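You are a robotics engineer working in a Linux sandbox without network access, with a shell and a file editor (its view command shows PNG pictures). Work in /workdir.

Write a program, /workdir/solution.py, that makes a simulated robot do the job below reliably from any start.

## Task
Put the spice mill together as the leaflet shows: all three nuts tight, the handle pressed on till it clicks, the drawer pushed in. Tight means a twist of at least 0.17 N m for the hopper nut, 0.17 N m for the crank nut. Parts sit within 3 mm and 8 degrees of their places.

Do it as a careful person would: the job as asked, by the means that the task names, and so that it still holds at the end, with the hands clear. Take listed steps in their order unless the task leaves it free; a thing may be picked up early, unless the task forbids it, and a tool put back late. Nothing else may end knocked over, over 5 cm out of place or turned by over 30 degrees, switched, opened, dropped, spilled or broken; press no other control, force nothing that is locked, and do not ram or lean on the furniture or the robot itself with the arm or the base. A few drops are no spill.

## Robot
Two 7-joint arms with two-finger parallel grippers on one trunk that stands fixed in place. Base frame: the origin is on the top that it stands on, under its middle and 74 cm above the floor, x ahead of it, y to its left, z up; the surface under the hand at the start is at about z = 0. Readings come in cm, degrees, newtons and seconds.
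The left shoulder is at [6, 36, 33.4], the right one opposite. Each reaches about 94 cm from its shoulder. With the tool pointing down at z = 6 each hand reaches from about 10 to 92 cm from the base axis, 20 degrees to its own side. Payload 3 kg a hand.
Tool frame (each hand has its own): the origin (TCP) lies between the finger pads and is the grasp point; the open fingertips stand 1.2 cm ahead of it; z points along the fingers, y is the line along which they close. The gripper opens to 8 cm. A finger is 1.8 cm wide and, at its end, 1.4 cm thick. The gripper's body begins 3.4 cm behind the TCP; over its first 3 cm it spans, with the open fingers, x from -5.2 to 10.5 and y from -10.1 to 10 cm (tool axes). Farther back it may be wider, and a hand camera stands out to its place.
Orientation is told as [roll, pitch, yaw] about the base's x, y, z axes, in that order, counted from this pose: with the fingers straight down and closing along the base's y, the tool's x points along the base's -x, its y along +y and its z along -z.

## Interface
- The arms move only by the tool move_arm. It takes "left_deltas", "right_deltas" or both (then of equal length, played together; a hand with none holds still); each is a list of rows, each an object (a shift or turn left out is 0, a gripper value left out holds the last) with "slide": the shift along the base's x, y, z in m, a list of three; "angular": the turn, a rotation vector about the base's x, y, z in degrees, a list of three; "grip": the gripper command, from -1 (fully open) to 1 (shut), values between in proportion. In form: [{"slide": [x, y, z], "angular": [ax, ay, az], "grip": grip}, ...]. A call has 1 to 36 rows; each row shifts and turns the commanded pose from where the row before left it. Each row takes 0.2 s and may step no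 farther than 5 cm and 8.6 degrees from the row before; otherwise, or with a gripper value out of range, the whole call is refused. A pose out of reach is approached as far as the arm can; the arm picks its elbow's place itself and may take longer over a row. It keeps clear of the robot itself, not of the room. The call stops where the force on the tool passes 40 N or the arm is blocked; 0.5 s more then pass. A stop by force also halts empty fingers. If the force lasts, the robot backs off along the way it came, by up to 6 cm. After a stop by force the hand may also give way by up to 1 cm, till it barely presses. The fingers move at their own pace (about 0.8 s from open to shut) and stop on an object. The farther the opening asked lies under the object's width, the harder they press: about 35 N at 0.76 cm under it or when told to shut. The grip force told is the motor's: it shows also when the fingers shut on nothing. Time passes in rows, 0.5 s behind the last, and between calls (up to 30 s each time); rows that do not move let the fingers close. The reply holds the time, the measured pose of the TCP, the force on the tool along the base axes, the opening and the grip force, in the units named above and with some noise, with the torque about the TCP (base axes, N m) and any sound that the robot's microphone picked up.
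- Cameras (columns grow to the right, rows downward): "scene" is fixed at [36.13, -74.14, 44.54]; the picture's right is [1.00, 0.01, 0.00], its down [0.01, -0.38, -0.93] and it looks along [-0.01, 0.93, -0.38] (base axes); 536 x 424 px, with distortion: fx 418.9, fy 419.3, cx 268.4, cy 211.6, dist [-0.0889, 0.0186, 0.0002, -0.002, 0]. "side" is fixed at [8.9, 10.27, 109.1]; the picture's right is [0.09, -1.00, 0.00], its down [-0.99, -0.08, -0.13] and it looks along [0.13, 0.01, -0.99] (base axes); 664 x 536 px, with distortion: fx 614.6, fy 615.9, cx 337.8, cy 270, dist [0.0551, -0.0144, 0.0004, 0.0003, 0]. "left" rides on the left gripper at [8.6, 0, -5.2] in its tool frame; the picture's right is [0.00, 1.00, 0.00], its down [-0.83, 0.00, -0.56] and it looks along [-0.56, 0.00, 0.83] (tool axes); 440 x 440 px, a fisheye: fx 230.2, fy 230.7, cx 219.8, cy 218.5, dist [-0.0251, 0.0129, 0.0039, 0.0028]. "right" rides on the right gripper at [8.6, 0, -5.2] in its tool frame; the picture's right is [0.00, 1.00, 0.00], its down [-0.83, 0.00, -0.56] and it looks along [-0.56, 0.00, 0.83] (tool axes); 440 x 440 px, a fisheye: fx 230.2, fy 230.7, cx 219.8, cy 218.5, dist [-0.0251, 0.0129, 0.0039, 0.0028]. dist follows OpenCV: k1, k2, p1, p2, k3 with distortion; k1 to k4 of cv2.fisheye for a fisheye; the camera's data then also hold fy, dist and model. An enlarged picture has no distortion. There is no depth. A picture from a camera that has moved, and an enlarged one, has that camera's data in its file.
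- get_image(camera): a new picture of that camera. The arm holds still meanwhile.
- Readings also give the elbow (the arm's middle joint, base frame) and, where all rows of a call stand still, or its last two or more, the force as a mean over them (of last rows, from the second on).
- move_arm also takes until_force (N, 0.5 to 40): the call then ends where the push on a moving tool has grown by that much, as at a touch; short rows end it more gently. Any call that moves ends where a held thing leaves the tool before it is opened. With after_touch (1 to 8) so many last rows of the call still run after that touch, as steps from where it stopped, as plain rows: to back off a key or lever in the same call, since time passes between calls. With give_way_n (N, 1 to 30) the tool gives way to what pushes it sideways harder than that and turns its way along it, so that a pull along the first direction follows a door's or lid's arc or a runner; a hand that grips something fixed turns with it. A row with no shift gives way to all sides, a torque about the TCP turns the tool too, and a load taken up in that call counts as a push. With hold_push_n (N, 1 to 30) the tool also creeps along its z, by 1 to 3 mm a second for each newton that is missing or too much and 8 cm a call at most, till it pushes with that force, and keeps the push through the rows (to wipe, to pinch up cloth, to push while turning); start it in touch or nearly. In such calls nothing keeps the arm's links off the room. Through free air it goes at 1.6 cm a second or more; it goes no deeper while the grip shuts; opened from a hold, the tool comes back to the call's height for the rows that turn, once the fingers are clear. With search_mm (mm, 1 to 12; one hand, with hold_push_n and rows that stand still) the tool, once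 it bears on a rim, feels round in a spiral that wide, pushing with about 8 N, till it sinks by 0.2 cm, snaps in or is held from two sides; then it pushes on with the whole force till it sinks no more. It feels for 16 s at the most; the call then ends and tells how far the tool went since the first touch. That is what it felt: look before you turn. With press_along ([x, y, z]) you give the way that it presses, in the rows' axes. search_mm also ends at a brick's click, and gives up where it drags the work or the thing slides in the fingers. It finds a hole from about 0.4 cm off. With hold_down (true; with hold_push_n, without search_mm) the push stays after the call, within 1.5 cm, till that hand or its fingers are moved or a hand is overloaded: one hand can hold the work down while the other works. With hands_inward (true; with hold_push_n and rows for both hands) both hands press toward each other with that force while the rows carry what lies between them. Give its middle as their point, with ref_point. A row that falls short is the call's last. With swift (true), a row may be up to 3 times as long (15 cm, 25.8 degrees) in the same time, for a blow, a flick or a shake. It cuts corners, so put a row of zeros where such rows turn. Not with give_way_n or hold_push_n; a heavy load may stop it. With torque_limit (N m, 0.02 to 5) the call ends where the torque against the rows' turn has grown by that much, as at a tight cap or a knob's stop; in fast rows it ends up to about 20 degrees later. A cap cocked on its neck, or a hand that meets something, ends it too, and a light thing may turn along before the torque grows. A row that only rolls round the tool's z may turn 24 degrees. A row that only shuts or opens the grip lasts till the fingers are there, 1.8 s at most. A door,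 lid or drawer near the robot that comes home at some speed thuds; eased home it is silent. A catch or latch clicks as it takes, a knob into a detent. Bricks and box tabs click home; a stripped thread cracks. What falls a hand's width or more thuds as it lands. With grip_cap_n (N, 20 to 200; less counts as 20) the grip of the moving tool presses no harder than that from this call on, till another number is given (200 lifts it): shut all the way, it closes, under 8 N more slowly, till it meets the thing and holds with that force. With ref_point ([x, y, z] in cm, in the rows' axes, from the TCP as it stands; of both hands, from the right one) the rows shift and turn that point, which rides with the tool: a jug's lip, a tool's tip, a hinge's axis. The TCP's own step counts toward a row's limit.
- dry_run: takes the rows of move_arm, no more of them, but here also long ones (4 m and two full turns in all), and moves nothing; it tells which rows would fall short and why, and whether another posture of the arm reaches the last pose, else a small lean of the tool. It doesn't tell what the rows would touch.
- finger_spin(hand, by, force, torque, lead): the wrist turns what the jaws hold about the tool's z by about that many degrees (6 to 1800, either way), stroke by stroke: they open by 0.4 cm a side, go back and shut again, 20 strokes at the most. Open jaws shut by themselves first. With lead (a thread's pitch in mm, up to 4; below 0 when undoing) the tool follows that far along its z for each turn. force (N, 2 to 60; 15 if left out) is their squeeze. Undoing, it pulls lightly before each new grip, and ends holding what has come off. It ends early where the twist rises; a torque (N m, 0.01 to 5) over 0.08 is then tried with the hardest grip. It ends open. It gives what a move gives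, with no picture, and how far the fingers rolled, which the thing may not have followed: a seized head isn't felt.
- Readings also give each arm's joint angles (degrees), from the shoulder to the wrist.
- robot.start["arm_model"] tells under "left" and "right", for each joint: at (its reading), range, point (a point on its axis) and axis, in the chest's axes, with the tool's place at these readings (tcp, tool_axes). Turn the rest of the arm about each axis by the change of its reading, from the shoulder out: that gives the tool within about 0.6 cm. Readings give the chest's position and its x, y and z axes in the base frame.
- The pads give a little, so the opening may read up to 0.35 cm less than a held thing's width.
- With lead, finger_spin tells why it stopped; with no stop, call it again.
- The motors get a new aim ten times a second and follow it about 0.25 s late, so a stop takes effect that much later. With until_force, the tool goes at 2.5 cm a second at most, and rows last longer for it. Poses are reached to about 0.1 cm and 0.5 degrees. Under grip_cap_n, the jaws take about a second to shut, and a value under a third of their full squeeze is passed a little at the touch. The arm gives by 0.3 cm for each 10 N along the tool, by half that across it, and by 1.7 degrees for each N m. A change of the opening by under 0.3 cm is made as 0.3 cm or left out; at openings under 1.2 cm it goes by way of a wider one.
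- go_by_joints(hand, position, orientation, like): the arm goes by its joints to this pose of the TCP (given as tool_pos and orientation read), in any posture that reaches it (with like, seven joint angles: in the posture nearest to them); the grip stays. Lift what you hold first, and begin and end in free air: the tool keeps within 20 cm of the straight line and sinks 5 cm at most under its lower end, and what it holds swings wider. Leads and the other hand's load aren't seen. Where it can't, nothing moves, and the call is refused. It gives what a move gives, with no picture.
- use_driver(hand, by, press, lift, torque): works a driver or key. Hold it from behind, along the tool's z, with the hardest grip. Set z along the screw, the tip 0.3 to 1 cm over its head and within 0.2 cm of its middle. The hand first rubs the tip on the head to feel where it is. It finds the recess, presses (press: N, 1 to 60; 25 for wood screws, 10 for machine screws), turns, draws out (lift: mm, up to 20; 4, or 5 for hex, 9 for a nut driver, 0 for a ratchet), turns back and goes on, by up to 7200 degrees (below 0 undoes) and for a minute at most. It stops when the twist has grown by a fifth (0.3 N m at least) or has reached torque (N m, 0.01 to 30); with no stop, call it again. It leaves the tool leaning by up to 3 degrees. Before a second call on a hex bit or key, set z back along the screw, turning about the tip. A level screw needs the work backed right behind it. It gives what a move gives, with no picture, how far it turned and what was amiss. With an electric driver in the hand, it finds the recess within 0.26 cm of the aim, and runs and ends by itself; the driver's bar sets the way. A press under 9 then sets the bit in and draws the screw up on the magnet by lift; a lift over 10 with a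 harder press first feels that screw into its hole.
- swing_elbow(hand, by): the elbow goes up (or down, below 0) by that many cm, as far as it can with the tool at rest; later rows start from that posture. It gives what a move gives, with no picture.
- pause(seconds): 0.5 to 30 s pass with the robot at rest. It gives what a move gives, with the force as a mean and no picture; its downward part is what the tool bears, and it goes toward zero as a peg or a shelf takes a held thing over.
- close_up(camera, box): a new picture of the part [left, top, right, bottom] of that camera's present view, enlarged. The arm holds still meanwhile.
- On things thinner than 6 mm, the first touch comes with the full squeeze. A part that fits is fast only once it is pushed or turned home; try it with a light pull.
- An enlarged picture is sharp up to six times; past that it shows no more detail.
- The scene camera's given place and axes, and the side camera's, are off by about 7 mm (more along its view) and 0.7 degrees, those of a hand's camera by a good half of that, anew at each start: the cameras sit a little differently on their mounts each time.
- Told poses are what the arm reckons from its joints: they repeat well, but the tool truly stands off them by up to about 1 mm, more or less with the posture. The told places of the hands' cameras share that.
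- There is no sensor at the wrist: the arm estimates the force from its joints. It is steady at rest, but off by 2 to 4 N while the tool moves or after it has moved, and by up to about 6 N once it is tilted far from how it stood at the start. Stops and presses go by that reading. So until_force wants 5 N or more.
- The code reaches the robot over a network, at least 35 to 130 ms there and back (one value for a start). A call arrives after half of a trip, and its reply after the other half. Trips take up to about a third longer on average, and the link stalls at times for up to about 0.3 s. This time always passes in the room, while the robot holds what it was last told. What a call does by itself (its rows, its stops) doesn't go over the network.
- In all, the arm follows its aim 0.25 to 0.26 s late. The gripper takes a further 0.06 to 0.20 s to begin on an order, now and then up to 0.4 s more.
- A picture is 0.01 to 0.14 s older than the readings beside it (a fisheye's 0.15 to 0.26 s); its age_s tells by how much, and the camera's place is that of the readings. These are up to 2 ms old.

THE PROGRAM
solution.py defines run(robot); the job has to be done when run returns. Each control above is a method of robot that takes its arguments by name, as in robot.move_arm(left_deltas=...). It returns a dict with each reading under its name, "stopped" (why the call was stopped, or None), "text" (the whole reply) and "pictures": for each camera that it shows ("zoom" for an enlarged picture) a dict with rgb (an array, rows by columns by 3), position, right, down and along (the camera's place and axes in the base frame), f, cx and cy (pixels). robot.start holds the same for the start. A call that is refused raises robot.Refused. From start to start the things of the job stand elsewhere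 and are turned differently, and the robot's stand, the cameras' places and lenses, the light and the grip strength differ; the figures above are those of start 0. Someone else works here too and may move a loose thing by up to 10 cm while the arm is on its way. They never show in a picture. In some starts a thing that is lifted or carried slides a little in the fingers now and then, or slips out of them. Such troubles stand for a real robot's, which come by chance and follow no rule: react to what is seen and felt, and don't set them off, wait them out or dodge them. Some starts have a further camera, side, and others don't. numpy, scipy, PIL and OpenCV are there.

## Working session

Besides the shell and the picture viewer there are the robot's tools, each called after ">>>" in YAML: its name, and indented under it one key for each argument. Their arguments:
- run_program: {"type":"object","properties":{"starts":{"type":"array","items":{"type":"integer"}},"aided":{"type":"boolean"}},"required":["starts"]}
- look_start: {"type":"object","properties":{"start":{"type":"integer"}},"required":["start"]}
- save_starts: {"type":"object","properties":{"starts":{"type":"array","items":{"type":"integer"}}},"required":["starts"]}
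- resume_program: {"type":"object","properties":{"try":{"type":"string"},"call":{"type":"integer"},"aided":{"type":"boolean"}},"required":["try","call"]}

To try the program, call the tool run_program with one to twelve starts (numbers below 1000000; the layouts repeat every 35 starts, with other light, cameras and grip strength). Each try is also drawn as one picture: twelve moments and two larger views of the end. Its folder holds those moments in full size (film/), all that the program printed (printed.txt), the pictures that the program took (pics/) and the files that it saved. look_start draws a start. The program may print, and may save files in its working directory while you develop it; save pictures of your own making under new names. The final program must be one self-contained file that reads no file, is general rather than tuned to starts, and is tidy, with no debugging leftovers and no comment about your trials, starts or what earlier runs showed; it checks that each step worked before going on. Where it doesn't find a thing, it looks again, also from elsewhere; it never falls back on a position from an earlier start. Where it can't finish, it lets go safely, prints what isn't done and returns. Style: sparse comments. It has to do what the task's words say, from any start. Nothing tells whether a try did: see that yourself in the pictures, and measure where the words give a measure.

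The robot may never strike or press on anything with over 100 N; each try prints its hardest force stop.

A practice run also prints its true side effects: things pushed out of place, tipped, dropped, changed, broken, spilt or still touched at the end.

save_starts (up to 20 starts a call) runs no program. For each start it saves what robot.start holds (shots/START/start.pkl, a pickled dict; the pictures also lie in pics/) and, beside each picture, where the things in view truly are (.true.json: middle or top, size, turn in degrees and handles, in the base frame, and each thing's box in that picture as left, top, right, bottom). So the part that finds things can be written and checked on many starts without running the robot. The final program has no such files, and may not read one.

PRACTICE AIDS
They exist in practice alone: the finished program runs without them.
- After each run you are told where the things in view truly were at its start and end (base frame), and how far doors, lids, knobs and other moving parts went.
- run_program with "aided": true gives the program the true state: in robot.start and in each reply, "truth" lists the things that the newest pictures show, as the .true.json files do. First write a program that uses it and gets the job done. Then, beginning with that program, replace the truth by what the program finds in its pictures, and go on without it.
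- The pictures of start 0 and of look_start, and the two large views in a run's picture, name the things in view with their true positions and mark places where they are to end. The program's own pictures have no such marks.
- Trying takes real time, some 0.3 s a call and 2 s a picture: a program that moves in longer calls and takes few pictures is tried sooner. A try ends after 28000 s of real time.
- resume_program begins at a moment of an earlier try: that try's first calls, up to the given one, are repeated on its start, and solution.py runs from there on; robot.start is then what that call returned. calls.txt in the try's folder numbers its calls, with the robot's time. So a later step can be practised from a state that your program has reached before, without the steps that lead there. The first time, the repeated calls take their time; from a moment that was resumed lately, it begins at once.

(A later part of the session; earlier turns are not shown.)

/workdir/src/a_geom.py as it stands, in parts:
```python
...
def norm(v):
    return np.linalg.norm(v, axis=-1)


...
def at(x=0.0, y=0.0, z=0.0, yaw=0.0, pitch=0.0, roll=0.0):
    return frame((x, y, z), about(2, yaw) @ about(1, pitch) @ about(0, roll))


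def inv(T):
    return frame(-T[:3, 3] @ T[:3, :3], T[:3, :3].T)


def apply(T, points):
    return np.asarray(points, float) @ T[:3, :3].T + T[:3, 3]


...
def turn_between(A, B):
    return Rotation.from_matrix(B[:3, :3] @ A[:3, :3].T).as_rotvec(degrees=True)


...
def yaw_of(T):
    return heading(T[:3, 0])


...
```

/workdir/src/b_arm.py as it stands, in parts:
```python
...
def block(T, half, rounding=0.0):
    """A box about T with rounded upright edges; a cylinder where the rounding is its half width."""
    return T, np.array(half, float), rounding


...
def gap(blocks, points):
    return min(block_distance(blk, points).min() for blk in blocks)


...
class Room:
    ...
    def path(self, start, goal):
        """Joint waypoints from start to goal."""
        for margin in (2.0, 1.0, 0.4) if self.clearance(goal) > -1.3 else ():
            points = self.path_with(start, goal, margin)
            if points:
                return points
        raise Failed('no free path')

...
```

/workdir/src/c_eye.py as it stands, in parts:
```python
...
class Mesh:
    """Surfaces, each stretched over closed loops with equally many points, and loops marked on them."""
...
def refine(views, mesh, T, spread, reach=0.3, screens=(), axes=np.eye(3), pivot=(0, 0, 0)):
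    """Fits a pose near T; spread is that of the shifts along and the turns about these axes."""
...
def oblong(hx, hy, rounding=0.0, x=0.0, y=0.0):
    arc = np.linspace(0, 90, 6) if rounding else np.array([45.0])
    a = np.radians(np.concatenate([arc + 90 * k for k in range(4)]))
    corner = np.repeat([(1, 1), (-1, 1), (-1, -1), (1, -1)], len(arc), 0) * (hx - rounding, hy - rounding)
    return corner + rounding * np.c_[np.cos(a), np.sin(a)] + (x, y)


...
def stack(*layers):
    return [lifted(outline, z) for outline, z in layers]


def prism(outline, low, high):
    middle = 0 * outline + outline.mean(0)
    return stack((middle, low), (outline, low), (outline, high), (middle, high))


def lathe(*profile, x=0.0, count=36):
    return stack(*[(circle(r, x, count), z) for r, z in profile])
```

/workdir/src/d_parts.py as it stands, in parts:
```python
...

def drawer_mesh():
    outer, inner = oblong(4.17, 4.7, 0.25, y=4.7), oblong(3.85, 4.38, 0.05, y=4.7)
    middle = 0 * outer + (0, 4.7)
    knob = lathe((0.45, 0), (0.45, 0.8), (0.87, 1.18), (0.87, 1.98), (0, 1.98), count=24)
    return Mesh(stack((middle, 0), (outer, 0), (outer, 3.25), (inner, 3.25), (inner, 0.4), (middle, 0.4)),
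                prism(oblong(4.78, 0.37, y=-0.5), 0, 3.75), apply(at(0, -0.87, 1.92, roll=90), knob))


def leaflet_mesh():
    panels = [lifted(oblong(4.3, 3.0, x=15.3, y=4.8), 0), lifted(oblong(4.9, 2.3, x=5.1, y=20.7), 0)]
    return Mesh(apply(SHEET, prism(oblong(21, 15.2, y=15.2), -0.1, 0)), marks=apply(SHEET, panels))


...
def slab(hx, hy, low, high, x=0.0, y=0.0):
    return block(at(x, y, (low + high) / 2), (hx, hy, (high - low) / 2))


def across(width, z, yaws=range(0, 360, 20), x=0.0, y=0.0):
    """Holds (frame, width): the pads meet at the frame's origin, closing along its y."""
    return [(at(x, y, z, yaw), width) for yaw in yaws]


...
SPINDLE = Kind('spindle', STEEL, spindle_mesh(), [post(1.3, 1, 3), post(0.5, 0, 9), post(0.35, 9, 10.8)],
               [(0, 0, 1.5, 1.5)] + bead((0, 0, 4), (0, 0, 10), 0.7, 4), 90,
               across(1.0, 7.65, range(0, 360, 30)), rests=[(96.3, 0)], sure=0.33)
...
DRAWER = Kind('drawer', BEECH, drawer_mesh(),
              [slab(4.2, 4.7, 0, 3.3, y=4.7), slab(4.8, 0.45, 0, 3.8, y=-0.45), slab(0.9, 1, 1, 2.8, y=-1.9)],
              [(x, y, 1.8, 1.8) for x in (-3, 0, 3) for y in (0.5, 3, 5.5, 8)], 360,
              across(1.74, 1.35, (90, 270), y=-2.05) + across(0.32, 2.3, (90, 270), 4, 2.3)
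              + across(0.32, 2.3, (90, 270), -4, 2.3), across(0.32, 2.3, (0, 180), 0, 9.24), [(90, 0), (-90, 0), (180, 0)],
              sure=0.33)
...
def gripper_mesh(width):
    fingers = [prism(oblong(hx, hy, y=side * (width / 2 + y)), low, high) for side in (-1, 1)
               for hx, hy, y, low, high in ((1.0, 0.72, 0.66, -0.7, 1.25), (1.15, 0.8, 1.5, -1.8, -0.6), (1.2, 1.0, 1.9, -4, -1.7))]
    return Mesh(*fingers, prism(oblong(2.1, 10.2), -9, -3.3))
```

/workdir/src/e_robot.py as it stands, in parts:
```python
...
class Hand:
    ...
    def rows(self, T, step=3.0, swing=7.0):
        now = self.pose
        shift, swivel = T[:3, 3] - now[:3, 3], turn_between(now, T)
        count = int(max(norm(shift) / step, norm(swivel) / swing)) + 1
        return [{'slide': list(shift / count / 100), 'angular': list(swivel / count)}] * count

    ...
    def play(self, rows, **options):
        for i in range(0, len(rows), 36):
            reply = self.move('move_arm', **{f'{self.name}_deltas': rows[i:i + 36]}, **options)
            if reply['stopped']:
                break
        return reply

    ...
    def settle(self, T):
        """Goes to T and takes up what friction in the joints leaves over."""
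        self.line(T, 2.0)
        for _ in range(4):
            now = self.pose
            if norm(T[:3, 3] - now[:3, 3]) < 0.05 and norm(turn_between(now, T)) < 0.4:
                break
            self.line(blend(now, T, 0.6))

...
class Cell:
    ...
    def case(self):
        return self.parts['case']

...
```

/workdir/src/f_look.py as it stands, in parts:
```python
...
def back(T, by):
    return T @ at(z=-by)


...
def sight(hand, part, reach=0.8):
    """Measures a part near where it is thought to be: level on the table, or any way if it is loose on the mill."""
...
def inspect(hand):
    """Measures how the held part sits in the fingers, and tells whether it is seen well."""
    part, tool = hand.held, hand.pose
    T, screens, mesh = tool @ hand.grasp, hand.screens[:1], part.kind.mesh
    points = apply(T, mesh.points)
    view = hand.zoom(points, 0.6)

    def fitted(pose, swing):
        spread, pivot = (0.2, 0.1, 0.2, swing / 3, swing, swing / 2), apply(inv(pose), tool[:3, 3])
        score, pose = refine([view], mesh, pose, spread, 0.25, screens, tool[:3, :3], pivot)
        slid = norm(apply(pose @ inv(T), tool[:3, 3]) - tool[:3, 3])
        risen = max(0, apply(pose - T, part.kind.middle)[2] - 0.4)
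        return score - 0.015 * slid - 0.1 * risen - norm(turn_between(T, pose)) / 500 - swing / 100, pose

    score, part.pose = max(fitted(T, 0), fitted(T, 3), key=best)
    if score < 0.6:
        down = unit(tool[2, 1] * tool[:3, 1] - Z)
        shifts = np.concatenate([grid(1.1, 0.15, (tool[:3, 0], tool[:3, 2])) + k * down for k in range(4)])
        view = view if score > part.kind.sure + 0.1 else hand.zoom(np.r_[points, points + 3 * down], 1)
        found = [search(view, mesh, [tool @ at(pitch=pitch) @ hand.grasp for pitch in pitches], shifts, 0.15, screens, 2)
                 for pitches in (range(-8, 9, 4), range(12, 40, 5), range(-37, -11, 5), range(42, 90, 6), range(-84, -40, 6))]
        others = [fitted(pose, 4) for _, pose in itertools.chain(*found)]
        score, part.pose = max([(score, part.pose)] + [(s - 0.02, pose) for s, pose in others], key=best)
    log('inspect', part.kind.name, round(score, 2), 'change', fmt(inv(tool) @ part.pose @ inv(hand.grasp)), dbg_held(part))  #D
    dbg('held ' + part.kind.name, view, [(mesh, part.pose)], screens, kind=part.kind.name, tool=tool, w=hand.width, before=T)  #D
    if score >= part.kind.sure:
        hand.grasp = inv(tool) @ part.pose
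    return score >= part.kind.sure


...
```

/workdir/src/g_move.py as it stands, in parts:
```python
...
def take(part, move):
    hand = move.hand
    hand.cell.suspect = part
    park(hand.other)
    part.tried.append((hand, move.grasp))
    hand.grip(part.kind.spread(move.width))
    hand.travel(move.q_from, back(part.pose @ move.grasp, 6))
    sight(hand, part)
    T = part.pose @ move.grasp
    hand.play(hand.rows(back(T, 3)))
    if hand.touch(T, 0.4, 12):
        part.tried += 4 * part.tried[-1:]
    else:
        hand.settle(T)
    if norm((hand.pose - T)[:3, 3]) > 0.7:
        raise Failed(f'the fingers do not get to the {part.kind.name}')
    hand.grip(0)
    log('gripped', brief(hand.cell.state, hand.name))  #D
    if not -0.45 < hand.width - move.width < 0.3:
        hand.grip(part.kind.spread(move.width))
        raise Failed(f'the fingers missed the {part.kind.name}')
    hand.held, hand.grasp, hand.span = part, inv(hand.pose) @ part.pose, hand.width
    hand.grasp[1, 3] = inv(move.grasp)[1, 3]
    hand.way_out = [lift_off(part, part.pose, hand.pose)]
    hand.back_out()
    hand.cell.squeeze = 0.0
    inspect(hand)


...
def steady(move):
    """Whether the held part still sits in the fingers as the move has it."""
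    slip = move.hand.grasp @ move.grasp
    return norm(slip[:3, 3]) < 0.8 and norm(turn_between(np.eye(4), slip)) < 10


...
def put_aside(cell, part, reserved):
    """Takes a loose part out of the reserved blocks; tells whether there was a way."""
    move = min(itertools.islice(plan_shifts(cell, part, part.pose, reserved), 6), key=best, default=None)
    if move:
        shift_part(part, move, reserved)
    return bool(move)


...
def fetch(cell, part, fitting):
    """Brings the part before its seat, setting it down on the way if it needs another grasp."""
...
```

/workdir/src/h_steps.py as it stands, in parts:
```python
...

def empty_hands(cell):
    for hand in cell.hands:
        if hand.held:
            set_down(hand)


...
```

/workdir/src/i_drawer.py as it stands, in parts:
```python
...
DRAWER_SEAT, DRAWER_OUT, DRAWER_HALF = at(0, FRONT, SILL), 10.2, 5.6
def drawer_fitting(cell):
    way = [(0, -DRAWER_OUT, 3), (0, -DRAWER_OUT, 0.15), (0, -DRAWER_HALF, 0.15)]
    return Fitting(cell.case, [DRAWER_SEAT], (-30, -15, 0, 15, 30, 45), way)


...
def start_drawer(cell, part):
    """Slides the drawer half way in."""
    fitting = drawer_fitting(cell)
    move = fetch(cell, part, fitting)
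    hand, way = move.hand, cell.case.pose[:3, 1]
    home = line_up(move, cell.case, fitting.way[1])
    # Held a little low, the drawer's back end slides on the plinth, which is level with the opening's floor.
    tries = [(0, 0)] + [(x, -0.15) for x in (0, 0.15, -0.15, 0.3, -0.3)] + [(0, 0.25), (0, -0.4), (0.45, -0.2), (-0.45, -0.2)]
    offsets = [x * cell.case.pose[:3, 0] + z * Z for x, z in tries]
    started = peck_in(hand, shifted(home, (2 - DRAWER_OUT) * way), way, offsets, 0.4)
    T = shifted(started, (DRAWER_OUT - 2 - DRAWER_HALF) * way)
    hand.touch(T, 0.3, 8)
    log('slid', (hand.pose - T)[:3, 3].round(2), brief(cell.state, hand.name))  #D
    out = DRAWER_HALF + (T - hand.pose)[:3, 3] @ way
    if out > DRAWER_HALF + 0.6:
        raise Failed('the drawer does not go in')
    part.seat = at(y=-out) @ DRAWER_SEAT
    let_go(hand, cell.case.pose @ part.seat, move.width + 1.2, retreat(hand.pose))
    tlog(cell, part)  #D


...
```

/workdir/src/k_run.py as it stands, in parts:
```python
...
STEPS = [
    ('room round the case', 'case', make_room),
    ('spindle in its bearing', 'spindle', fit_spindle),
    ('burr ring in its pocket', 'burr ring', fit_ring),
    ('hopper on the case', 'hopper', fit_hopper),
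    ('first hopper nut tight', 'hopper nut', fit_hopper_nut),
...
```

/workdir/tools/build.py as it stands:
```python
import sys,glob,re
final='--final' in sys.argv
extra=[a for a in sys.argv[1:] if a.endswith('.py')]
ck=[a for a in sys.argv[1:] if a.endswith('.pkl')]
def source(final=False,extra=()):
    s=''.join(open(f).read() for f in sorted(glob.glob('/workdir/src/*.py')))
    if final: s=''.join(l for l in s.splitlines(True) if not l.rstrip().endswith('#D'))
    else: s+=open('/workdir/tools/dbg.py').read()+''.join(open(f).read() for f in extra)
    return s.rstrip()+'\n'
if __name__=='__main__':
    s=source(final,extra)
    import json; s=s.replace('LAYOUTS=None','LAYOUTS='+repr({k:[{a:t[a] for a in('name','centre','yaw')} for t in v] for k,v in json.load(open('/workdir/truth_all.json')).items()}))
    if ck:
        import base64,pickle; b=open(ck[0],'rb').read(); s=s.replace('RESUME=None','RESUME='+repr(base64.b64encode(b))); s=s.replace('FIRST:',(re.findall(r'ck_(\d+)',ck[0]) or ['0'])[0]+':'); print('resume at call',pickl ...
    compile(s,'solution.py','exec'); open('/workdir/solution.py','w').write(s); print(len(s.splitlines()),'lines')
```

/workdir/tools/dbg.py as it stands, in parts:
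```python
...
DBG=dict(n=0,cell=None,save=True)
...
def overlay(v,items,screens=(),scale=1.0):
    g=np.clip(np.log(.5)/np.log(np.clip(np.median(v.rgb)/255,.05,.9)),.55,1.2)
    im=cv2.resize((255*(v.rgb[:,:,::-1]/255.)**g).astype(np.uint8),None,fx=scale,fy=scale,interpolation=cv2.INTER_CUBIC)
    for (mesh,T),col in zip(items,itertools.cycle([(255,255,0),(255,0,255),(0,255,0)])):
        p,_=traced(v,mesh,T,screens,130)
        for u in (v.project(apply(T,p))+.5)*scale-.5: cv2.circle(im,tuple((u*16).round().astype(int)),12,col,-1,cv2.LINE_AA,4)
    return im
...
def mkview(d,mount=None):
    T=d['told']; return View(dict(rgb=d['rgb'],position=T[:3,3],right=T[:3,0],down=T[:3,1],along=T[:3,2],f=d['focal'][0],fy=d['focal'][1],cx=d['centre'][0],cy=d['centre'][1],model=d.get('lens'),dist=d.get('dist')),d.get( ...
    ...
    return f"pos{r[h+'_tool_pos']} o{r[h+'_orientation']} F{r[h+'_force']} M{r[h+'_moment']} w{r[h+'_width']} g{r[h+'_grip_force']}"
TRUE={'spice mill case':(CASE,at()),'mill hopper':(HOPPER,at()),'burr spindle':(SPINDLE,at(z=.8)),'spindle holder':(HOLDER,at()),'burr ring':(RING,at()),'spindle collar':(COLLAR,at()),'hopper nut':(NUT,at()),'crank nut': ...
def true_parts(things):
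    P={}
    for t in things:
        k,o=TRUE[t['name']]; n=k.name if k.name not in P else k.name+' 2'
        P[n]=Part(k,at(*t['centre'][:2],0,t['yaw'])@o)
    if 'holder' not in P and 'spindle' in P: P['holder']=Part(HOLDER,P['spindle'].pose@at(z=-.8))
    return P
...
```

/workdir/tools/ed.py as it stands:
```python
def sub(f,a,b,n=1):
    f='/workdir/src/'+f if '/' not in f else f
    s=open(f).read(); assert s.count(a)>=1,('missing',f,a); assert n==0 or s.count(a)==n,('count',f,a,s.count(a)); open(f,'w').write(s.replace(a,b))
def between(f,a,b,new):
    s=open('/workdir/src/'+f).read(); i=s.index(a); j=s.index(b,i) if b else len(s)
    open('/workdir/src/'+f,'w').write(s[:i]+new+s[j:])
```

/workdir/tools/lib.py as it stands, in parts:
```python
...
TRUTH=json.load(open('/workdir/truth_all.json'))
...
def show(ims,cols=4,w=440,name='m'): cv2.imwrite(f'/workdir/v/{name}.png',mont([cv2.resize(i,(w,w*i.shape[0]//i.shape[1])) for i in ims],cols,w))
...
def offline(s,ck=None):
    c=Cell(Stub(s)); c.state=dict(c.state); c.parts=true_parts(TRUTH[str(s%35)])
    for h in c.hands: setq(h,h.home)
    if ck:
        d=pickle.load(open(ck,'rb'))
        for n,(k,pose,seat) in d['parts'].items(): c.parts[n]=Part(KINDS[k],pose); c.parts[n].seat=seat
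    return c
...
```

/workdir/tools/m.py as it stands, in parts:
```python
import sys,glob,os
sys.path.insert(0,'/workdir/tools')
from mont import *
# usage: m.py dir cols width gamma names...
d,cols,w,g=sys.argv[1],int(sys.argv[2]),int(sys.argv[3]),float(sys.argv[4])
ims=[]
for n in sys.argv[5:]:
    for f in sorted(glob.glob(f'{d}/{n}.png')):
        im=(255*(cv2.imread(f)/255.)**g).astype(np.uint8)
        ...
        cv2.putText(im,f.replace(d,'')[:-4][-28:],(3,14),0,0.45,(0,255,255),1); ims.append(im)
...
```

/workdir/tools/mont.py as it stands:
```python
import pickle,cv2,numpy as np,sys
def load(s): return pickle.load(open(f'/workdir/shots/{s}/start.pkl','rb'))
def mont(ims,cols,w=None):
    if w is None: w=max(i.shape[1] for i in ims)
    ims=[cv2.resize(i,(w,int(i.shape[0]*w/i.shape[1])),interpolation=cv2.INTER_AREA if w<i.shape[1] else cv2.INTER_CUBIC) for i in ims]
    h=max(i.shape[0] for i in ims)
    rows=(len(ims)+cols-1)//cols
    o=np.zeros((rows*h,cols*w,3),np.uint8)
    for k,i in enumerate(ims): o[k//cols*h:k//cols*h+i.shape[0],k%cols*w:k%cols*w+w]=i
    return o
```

```bash
cd /workdir/tools; cat > t_a.py <<'EOF'
from lib import *
fs=sorted(glob.glob('/workdir/runs/049_start[45][057]/d*_sight_drawer.pkl'))[:3]+sorted(glob.glob('/workdir/runs/049_start40/d*_held_drawer.pkl'))[:1]
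ims=[]
for f in fs:
    d=pickle.load(open(f,'rb')); v=mkview(d); ims.append(overlay(v,[(DRAWER.mesh,d['poses'][0])],[(gripper_mesh(d['w']),d['tool'])],1.0)); print(f,v.rgb.shape)
show(ims,2,700)
EOF
OMP_NUM_THREADS=1 timeout 500 python3 t_a.py
```

```text
/workdir/runs/049_start40/d024_sight_drawer.pkl (440, 440, 3)
/workdir/runs/049_start45/d025_sight_drawer.pkl (440, 440, 3)
/workdir/runs/049_start57/d029_sight_drawer.pkl (440, 440, 3)
/workdir/runs/049_start40/d025_held_drawer.pkl (440, 440, 3)
```

View /workdir/v/m.png

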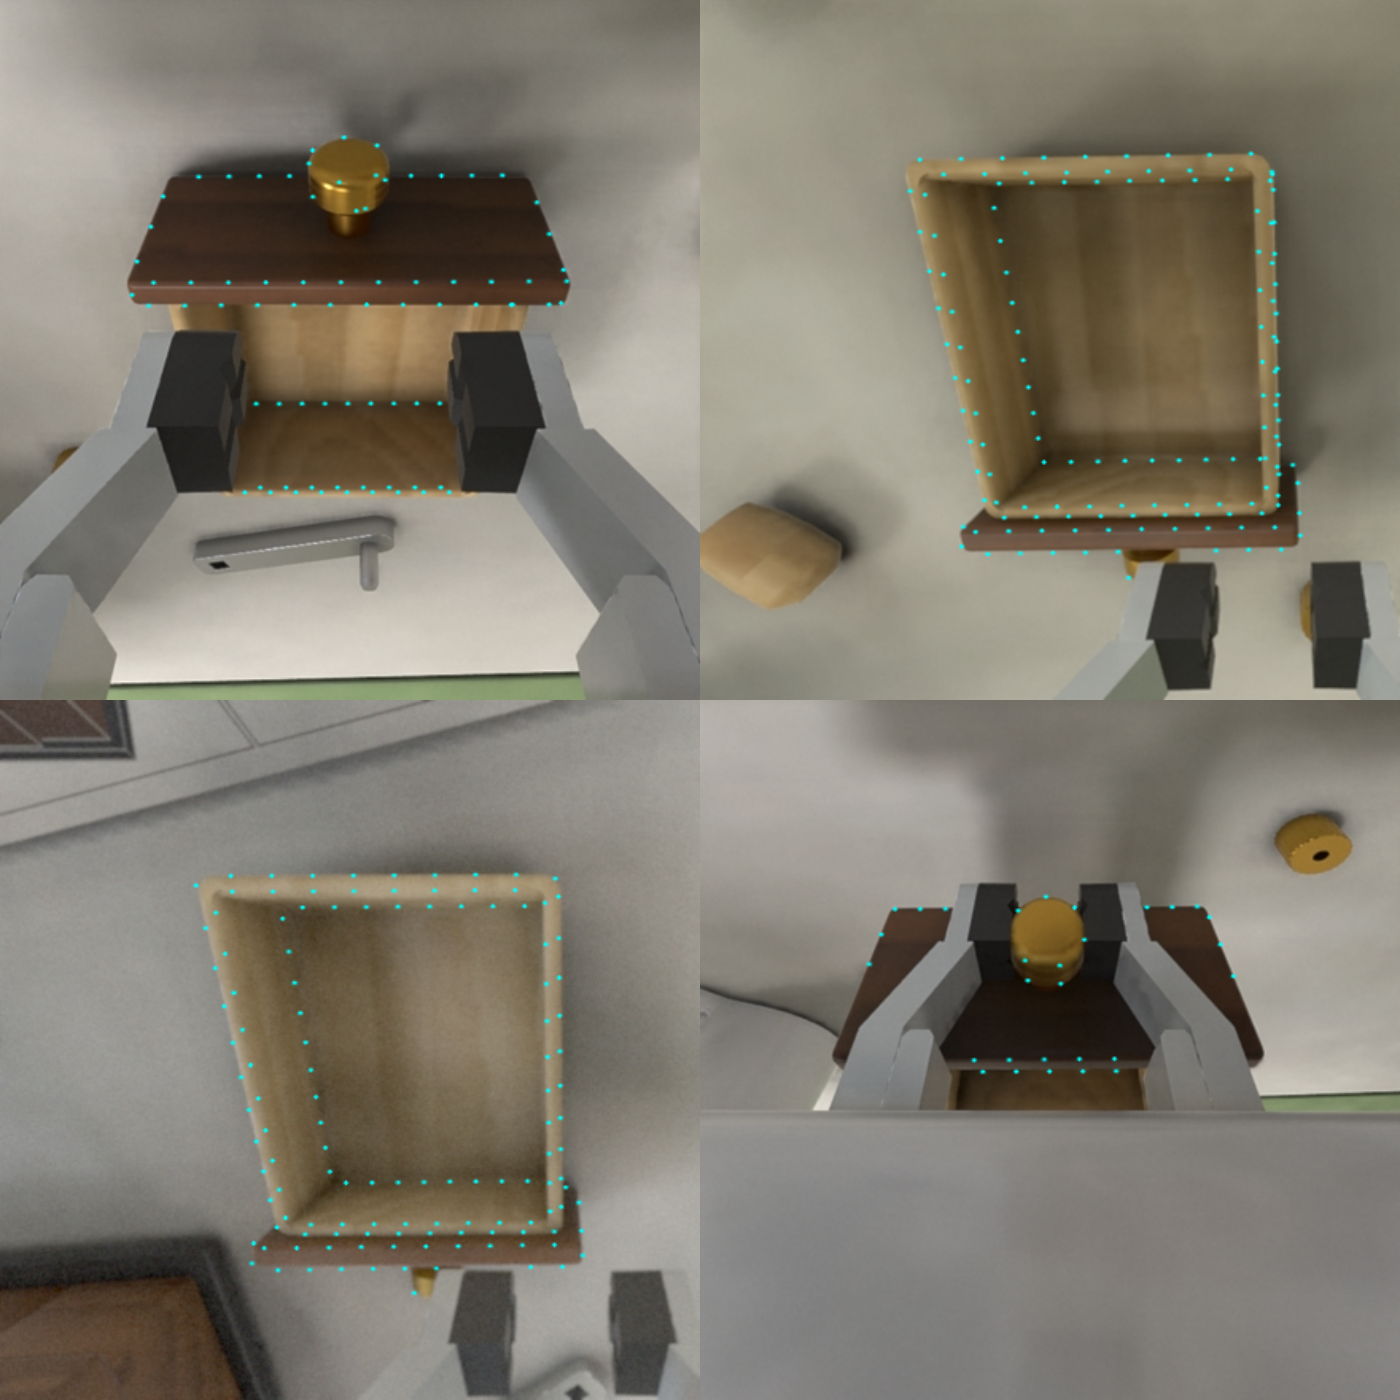

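```bash
cd /workdir/tools; cat > t_a.py <<'EOF'
from lib import *
import time
fs=sorted(glob.glob('/workdir/runs/04[389]_start*/d*_sight_drawer.pkl')); D=[]
for f in fs:
    d=pickle.load(open(f,'rb')); T=d['poses'][0]
    if T[2,2]>.99 and abs(T[2,3])<.3: D.append((mkview(d),at(T[0,3],T[1,3],0,yaw_of(T)),[(gripper_mesh(d['w']),d['tool'])],f))
def mk(W=4.2,t=.4,L=9.4,h=3.35,floor=.4,PW=4.78,pt=.74,py=-.13,PH=3.75,rc=.4,y0=0.):
    def ring(i): return oblong(W-i,(L-y0)/2-i,max(rc-i,.02),y=(L+y0)/2)
    middle=0*ring(0)+(0,L/2); r=t/2
    rim=[(ring(r-r*np.cos(a)),h-r+r*np.sin(a)) for a in np.radians([0,45,90,135,180])]
    knob = lathe((0.45, 0), (0.45, 0.8), (0.87, 1.18), (0.87, 1.98), (0, 1.98), count=24)
    return Mesh(stack((middle,0),(ring(0),0),*rim,(ring(t),floor),(middle,floor)),prism(oblong(PW,pt/2,y=py-pt/2),0,PH),apply(at(0,-.87,1.92,roll=90),knob))
def ev(m,D):
    out=[]
    for v,T,sc,f in D:
        s,P=refine([v],m,T,(.2,.2,0,0,0,2),.15,sc); out.append(s)
    return np.array(out)
s0=ev(DRAWER.mesh,D); D=[d for d,s in zip(D,s0) if s>.42][::1]; D=D[::max(1,len(D)//20)]; print(len(D),ev(DRAWER.mesh,D).mean())
p=dict(W=4.2,t=.4,L=9.4,h=3.35,floor=.4,PW=4.78,pt=.74,py=-.13,PH=3.75,rc=.4,y0=0.); t0=time.time(); cur=ev(mk(**p),D).mean(); print(cur,time.time()-t0)
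for step in (.08,.05,.03):
    for k in p:
        for sg in (1,-1):
            moved=False
            while time.time()-t0<520:
                q={**p,k:round(p[k]+sg*step,3)}; s=ev(mk(**q),D).mean()
                if s>cur+.0005: p,cur,moved=q,s,True
                else: break
            if moved: break
    print(step,round(cur,3),p,round(time.time()-t0),flush=True)
EOF
OMP_NUM_THREADS=1 timeout 570 python3 t_a.py; sed -n 256,296p ../src/c_eye.py
```

```text
24 0.5786222851550895
0.5767040009716672 0.5132167339324951
0.08 0.637 {'W': 4.28, 't': 0.4, 'L': 9.48, 'h': 3.35, 'floor': 0.4, 'PW': 4.78, 'pt': 0.74, 'py': -0.13, 'PH': 3.67, 'rc': 0.32, 'y0': -0.08} 13
0.05 0.656 {'W': 4.23, 't': 0.4, 'L': 9.48, 'h': 3.4, 'floor': 0.35, 'PW': 4.78, 'pt': 0.74, 'py': -0.13, 'PH': 3.67, 'rc': 0.32, 'y0': -0.08} 25
0.03 0.658 {'W': 4.23, 't': 0.4, 'L': 9.48, 'h': 3.4, 'floor': 0.35, 'PW': 4.78, 'pt': 0.77, 'py': -0.13, 'PH': 3.67, 'rc': 0.32, 'y0': -0.08} 35


def lifted(outline, z):
    return np.c_[outline, np.full(len(outline), z)]


def circle(radius, x=0.0, count=36):
    a = np.linspace(0, 2 * np.pi, count, endpoint=False)
    return np.c_[x + radius * np.cos(a), radius * np.sin(a)]


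def oblong(hx, hy, rounding=0.0, x=0.0, y=0.0):
    arc = np.linspace(0, 90, 6) if rounding else np.array([45.0])
    a = np.radians(np.concatenate([arc + 90 * k for k in range(4)]))
    corner = np.repeat([(1, 1), (-1, 1), (-1, -1), (1, -1)], len(arc), 0) * (hx - rounding, hy - rounding)
    return corner + rounding * np.c_[np.cos(a), np.sin(a)] + (x, y)


def polygon(angles, sides):
    """Where rays at these angles meet a convex outline given by its sides (heading, distance)."""
    a, (normal, distance) = np.radians(angles), np.array(sides, float).T
    r = 1 / (np.cos(a[:, None] - np.radians(normal)) / distance).max(1)
    return np.c_[r * np.cos(a), r * np.sin(a)]


def regular(angles, count, distance):
    return polygon(angles, [(360 / count * k, distance) for k in range(count)])


def stack(*layers):
    return [lifted(outline, z) for outline, z in layers]


def prism(outline, low, high):
    middle = 0 * outline + outline.mean(0)
    return stack((middle, low), (outline, low), (outline, high), (middle, high))


def lathe(*profile, x=0.0, count=36):
    return stack(*[(circle(r, x, count), z) for r, z in profile])
```

```bash
cd /workdir; ls runs/049_start54/pics | grep png | sed -n '/^08[5-9]\|^09\|^10/p' | tr '\n' ' '; python3 tools/m.py runs/049_start54/pics 2 700 1 '092_scene' '093_zoom' '09[7-9]_scene' >/dev/null
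```

```text
085_scene.png 087_scene.png 088_left.png 089_zoom.png 090_zoom.png 095_scene.png 099_scene.png 100_zoom.png 
```

View /workdir/v/m.png

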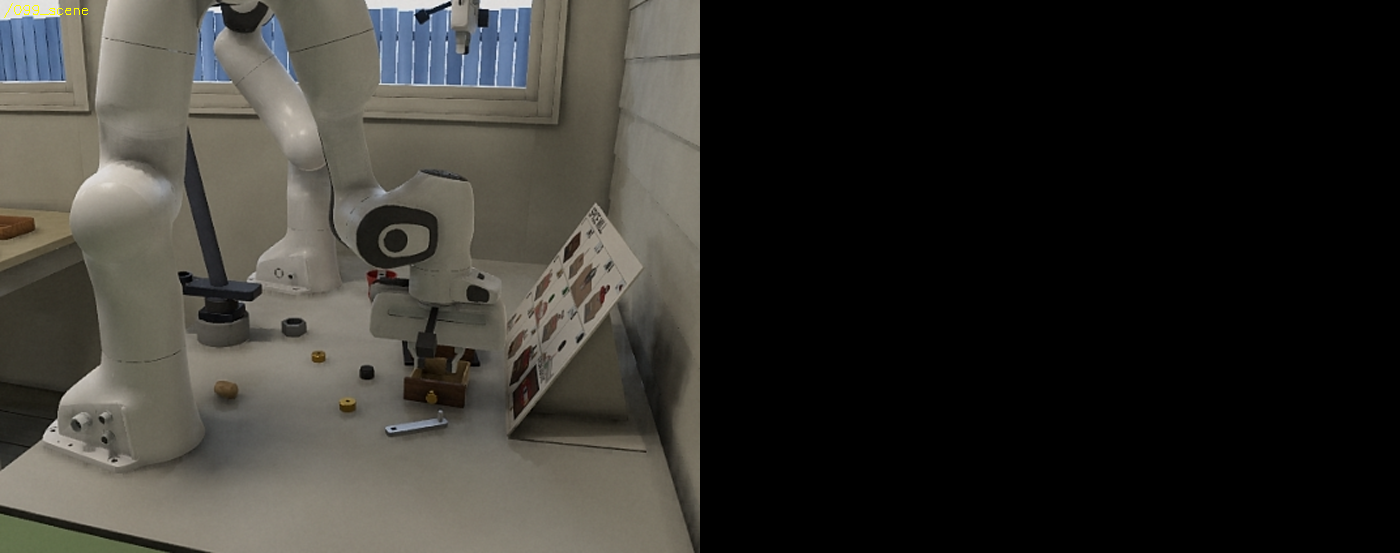

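```bash
cd /workdir; cat > /tmp/e.py <<'EOF'
import sys; sys.path.insert(0,'/workdir/tools')
from ed import *
between('d_parts.py',"def drawer_mesh():","def leaflet_mesh","""def drawer_mesh():
    walls = [(oblong(4.23 - inset, 4.78 - inset, max(0.32 - inset, 0.02), y=4.7), z)
             for inset, z in ((0, 0), (0, 3.2), (0.06, 3.34), (0.2, 3.4), (0.34, 3.34), (0.4, 3.2), (0.4, 0.35))]
    middle = 0 * walls[0][0] + (0, 4.7)
    knob = lathe((0.45, 0), (0.45, 0.8), (0.87, 1.18), (0.87, 1.98), (0, 1.98), count=24)
    return Mesh(stack((middle, 0), *walls, (middle, 0.35)), prism(oblong(4.78, 0.38, y=-0.51), 0, 3.68),
                apply(at(0, -0.87, 1.92, roll=90), knob))


""")
sub('d_parts.py',"[slab(4.2, 4.7, 0, 3.3, y=4.7),","[slab(4.2, 4.8, 0, 3.4, y=4.7),")
sub('d_parts.py',"""across(0.32, 2.3, (90, 270), 4, 2.3)
              + across(0.32, 2.3, (90, 270), -4, 2.3), across(0.32, 2.3, (0, 180), 0, 9.24),""","""across(0.4, 2.3, (90, 270), 4.03, 2.3)
              + across(0.4, 2.3, (90, 270), -4.03, 2.3), across(0.4, 2.3, (0, 180), 0, 9.28),""")
sub('g_move.py',"    hand.play(hand.rows(back(T, 3)))\n","")
sub('g_move.py',"""    slip = move.hand.grasp @ move.grasp
    return norm(slip[:3, 3]) < 0.8 and norm(turn_between(np.eye(4), slip)) < 10
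""","""    return alike(inv(move.hand.grasp), move.grasp, 0.8, 10)
""")
sub('f_look.py',"""    if score >= part.kind.sure:
        hand.grasp = inv(tool) @ part.pose
""","""    # The drawer fits closely, and how it was taken is known better than a picture shows it.
    if score >= part.kind.sure and not (part.kind is DRAWER and alike(T, part.pose, 0.45, 3.5)):
        hand.grasp = inv(tool) @ part.pose
""")
sub('i_drawer.py',"""    fitting = drawer_fitting(cell)
    move = fetch(cell, part, fitting)
    hand, way""","""    empty_hands(cell)
    fitting = drawer_fitting(cell)
    move = fetch(cell, part, fitting)
    hand, way""")
sub('i_drawer.py',"tries = [(0, 0)] + [(x, -0.15) for x in (0, 0.15, -0.15, 0.3, -0.3)] + [(0, 0.25), (0, -0.4), (0.45, -0.2), (-0.45, -0.2)]",
"tries = [(0, 0)] + [(x, z) for z in (-0.1, -0.35, 0.1) for x in (0, 0.11, -0.11, 0.22, -0.22, 0.33, -0.33)]")
EOF
python3 /tmp/e.py; cat src/a_geom.py | sed -n 1,95p
```

```text
"""Assembles the spice mill with two arms. Lengths are in cm, angles in degrees."""
import collections
import contextlib
import copy
import functools
import itertools

import cv2
import numpy as np
from scipy.spatial.transform import Rotation

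X, Y, Z = np.eye(3)
DOWN = np.diag([-1.0, 1.0, -1.0, 1.0])
HANDS = ('left', 'right')


class Failed(Exception):
    """A step did not work out."""


# ---------------------------------------------------------------- geometry

def best(scored):
    return scored[0]


def norm(v):
    return np.linalg.norm(v, axis=-1)


def unit(v):
    return v / (norm(v)[..., None] + 1e-12)


def wrap(angle, period=360):
    return (angle + period / 2) % period - period / 2


def about(axis, angle):
    """Rotation matrices about the coordinate axis 0, 1 or 2."""
    a = np.radians(angle)
    j, k = (axis + 1) % 3, (axis + 2) % 3
    R = np.zeros(np.shape(a) + (3, 3))
    R[..., axis, axis] = 1
    R[..., j, j] = R[..., k, k] = np.cos(a)
    R[..., k, j] = np.sin(a)
    R[..., j, k] = -np.sin(a)
    return R


def frame(p, R):
    T = np.eye(4)
    T[:3, :3], T[:3, 3] = R, p
    return T


def at(x=0.0, y=0.0, z=0.0, yaw=0.0, pitch=0.0, roll=0.0):
    return frame((x, y, z), about(2, yaw) @ about(1, pitch) @ about(0, roll))


def inv(T):
    return frame(-T[:3, 3] @ T[:3, :3], T[:3, :3].T)


def apply(T, points):
    return np.asarray(points, float) @ T[:3, :3].T + T[:3, 3]


def shifted(T, by):
    return frame(T[:3, 3] + by, T[:3, :3])


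def turn(vector):
    return Rotation.from_rotvec(vector, degrees=True).as_matrix()


def turn_between(A, B):
    return Rotation.from_matrix(B[:3, :3] @ A[:3, :3].T).as_rotvec(degrees=True)


def angle_between(a, b):
    return np.degrees(np.arctan2(norm(np.cross(a, b)), np.dot(a, b)))


def heading(v):
    return np.degrees(np.arctan2(v[1], v[0]))


def yaw_of(T):
    return heading(T[:3, 0])


def blend(A, B, s):
    return frame(A[:3, 3] + s * (B[:3, 3] - A[:3, 3]), turn(s * turn_between(A, B)) @ A[:3, :3])
```

```bash
cd /workdir; cat > /tmp/e.py <<'EOF'
import sys; sys.path.insert(0,'/workdir/tools')
from ed import *
sub('a_geom.py',"def angle_between(","""def alike(A, B, shift, angle):
    return norm((A - B)[:3, 3]) < shift and norm(turn_between(A, B)) < angle


def angle_between(""")
sub('i_drawer.py',"for z in (-0.1, -0.35, 0.1)","for z in (-0.1, -0.35)")
sub('e_robot.py',"if norm(T[:3, 3] - now[:3, 3]) < 0.05 and norm(turn_between(now, T)) < 0.4:","if alike(now, T, 0.05, 0.4):")
EOF
python3 /tmp/e.py; cd tools; sed -i 's/at(0,-3.25)/at(0,-3.3)/' dbg.py; cat > t_a.py <<'EOF'
from lib import *
out=[]
for s in range(35):
    c=offline(s); pose=c.case.pose
    lane=np.concatenate([apply(pose @ at(y=-o) @ DRAWER_SEAT, DRAWER.mesh.points) for o in (3, 7, DRAWER_OUT)])
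    g=min(gap(p.blocks,lane) for p in c.loose if p.kind is not DRAWER)
    if g>1.5 and s not in (1,2,3,11,12,15,16,17,24,25,28,29,30,34): out.append(s)
print(out)
DBG['save']=False
for f in sorted(glob.glob('/workdir/runs/04[389]_start*/d*_sight_drawer.pkl')):
    s=int(f.split('/')[-2].split('start')[1]); d=pickle.load(open(f,'rb')); T=d['poses'][0]; P=true_parts(TRUTH[str(s%35)])['drawer'].pose
    if not alike(T,P,1,5): continue
    class H:
        screens=[(gripper_mesh(d['w']),d['tool'])]; pose=d['tool']; held=None; width=d['w']
        def zoom(s,*a): return mkview(d)
    h=H(); h.cell=offline(s); p=h.cell.parts['drawer']; p.pose=P@at(.2,.3,0,1); log=lambda *a:globals().update(sc=a[2])
    try: sight(h,p)
    except Failed: pass
    e=inv(P)@p.pose; o=inv(P)@T; print(f.split('/')[-2],sc,'new',e[:2,3].round(2),round(yaw_of(e),1),'old',o[:2,3].round(2),round(yaw_of(o),1))
EOF
OMP_NUM_THREADS=1 timeout 500 python3 t_a.py
```

```text
[4, 10, 18, 19, 20, 22, 27, 32, 33]Traceback (most recent call last):
  File "/workdir/tools/t_a.py", line 19, in <module>
    e=inv(P)@p.pose; o=inv(P)@T; print(f.split('/')[-2],sc,'new',e[:2,3].round(2),round(yaw_of(e),1),'old',o[:2,3].round(2),round(yaw_of(o),1))
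                                                        ^^
NameError: name 'sc' is not defined. Did you mean: 's'?
```

```bash
cd /workdir/tools; sed -i 's/log=lambda \*a:globals().update(sc=a\[2\])/import lib; lib.log=lambda *a:globals().update(sc=a[2])/' t_a.py; OMP_NUM_THREADS=1 timeout 500 python3 t_a.py
cat > x_8.py <<'EOF'
def clear_lane(cell, part):
    pose = cell.case.pose
    reserved = [block(pose @ at(0, -13, 3), (6, 8, 3))]
    for p in cell.loose:
        if p.kind not in (DRAWER, SPINDLE) and gap(reserved, p.points) < 1.5:
            put_aside(cell, p, reserved)
STEPS[1:-1]=[('lane','case',clear_lane)]
EOF
cd ..; python3 tools/build.py tools/x_8.py
```

```text
[4, 10, 18, 19, 20, 22, 27, 32, 33]
043_start0 0.69 new [-0.32 -0.15] -0.4 old [-0.33 -0.11] -0.4
043_start18 0.63 new [0.03 0.27] 0.1 old [0.04 0.26] 0.5
043_start20 0.7 new [-0.19 -0.09] -0.1 old [-0.13 -0.08] -0.3
043_start3 0.61 new [-0.04 -0.03] -0.2 old [-0.03 -0.01] -0.2
043_start4 0.75 new [-0.01  0.06] -0.5 old [-0.05  0.09] -0.5
048_start0 0.7 new [-0.2 -0.1] -0.2 old [-0.21 -0.06] 0.0
048_start16 0.62 new [-0.09 -0.06] 0.4 old [-0.08 -0.04] 0.4
048_start2 0.6 new [ 0.07 -0.05] 0.0 old [ 0.06 -0.06] 0.1
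048_start23 0.48 new [-0.42  0.16] 0.0 old [-0.07  0.17] -0.4
048_start4 0.77 new [-0.06 -0.1 ] -0.3 old [-0.06 -0.07] -0.1
049_start40 0.55 new [0.15 0.23] 0.5 old [0.16 0.27] 0.7
049_start42 0.76 new [ 0.12 -0.02] 0.3 old [0.12 0.02] 0.5
049_start44 0.71 new [-0.24  0.05] -0.8 old [-0.18  0.1 ] -0.9
049_start45 0.65 new [0.03 0.11] -0.3 old [0.09 0.15] -0.2
049_start48 0.73 new [ 0.01 -0.07] 0.2 old [ 0.01 -0.04] 0.2
049_start49 0.09 new [0.2 0.3] 1.0 old [-0.25 -0.49] -0.9
049_start54 0.57 new [-0.04  0.33] -0.1 old [-0.04  0.24] 0.3
049_start54 0.56 new [ 0.11 -0.08] 0.4 old [ 0.12 -0.07] 0.6
049_start57 0.66 new [-0.01 -0.12] 0.8 old [ 0.04 -0.09] 1.0
2557 lines
```

```bash
cd /workdir; sed -i 's/across(1.74, 1.35, (90, 270), y=-2.05)/across(1.74, 1.35, (90, 270), y=-2.15)/' src/d_parts.py; python3 tools/build.py tools/x_8.py
```

```text
2557 lines
```

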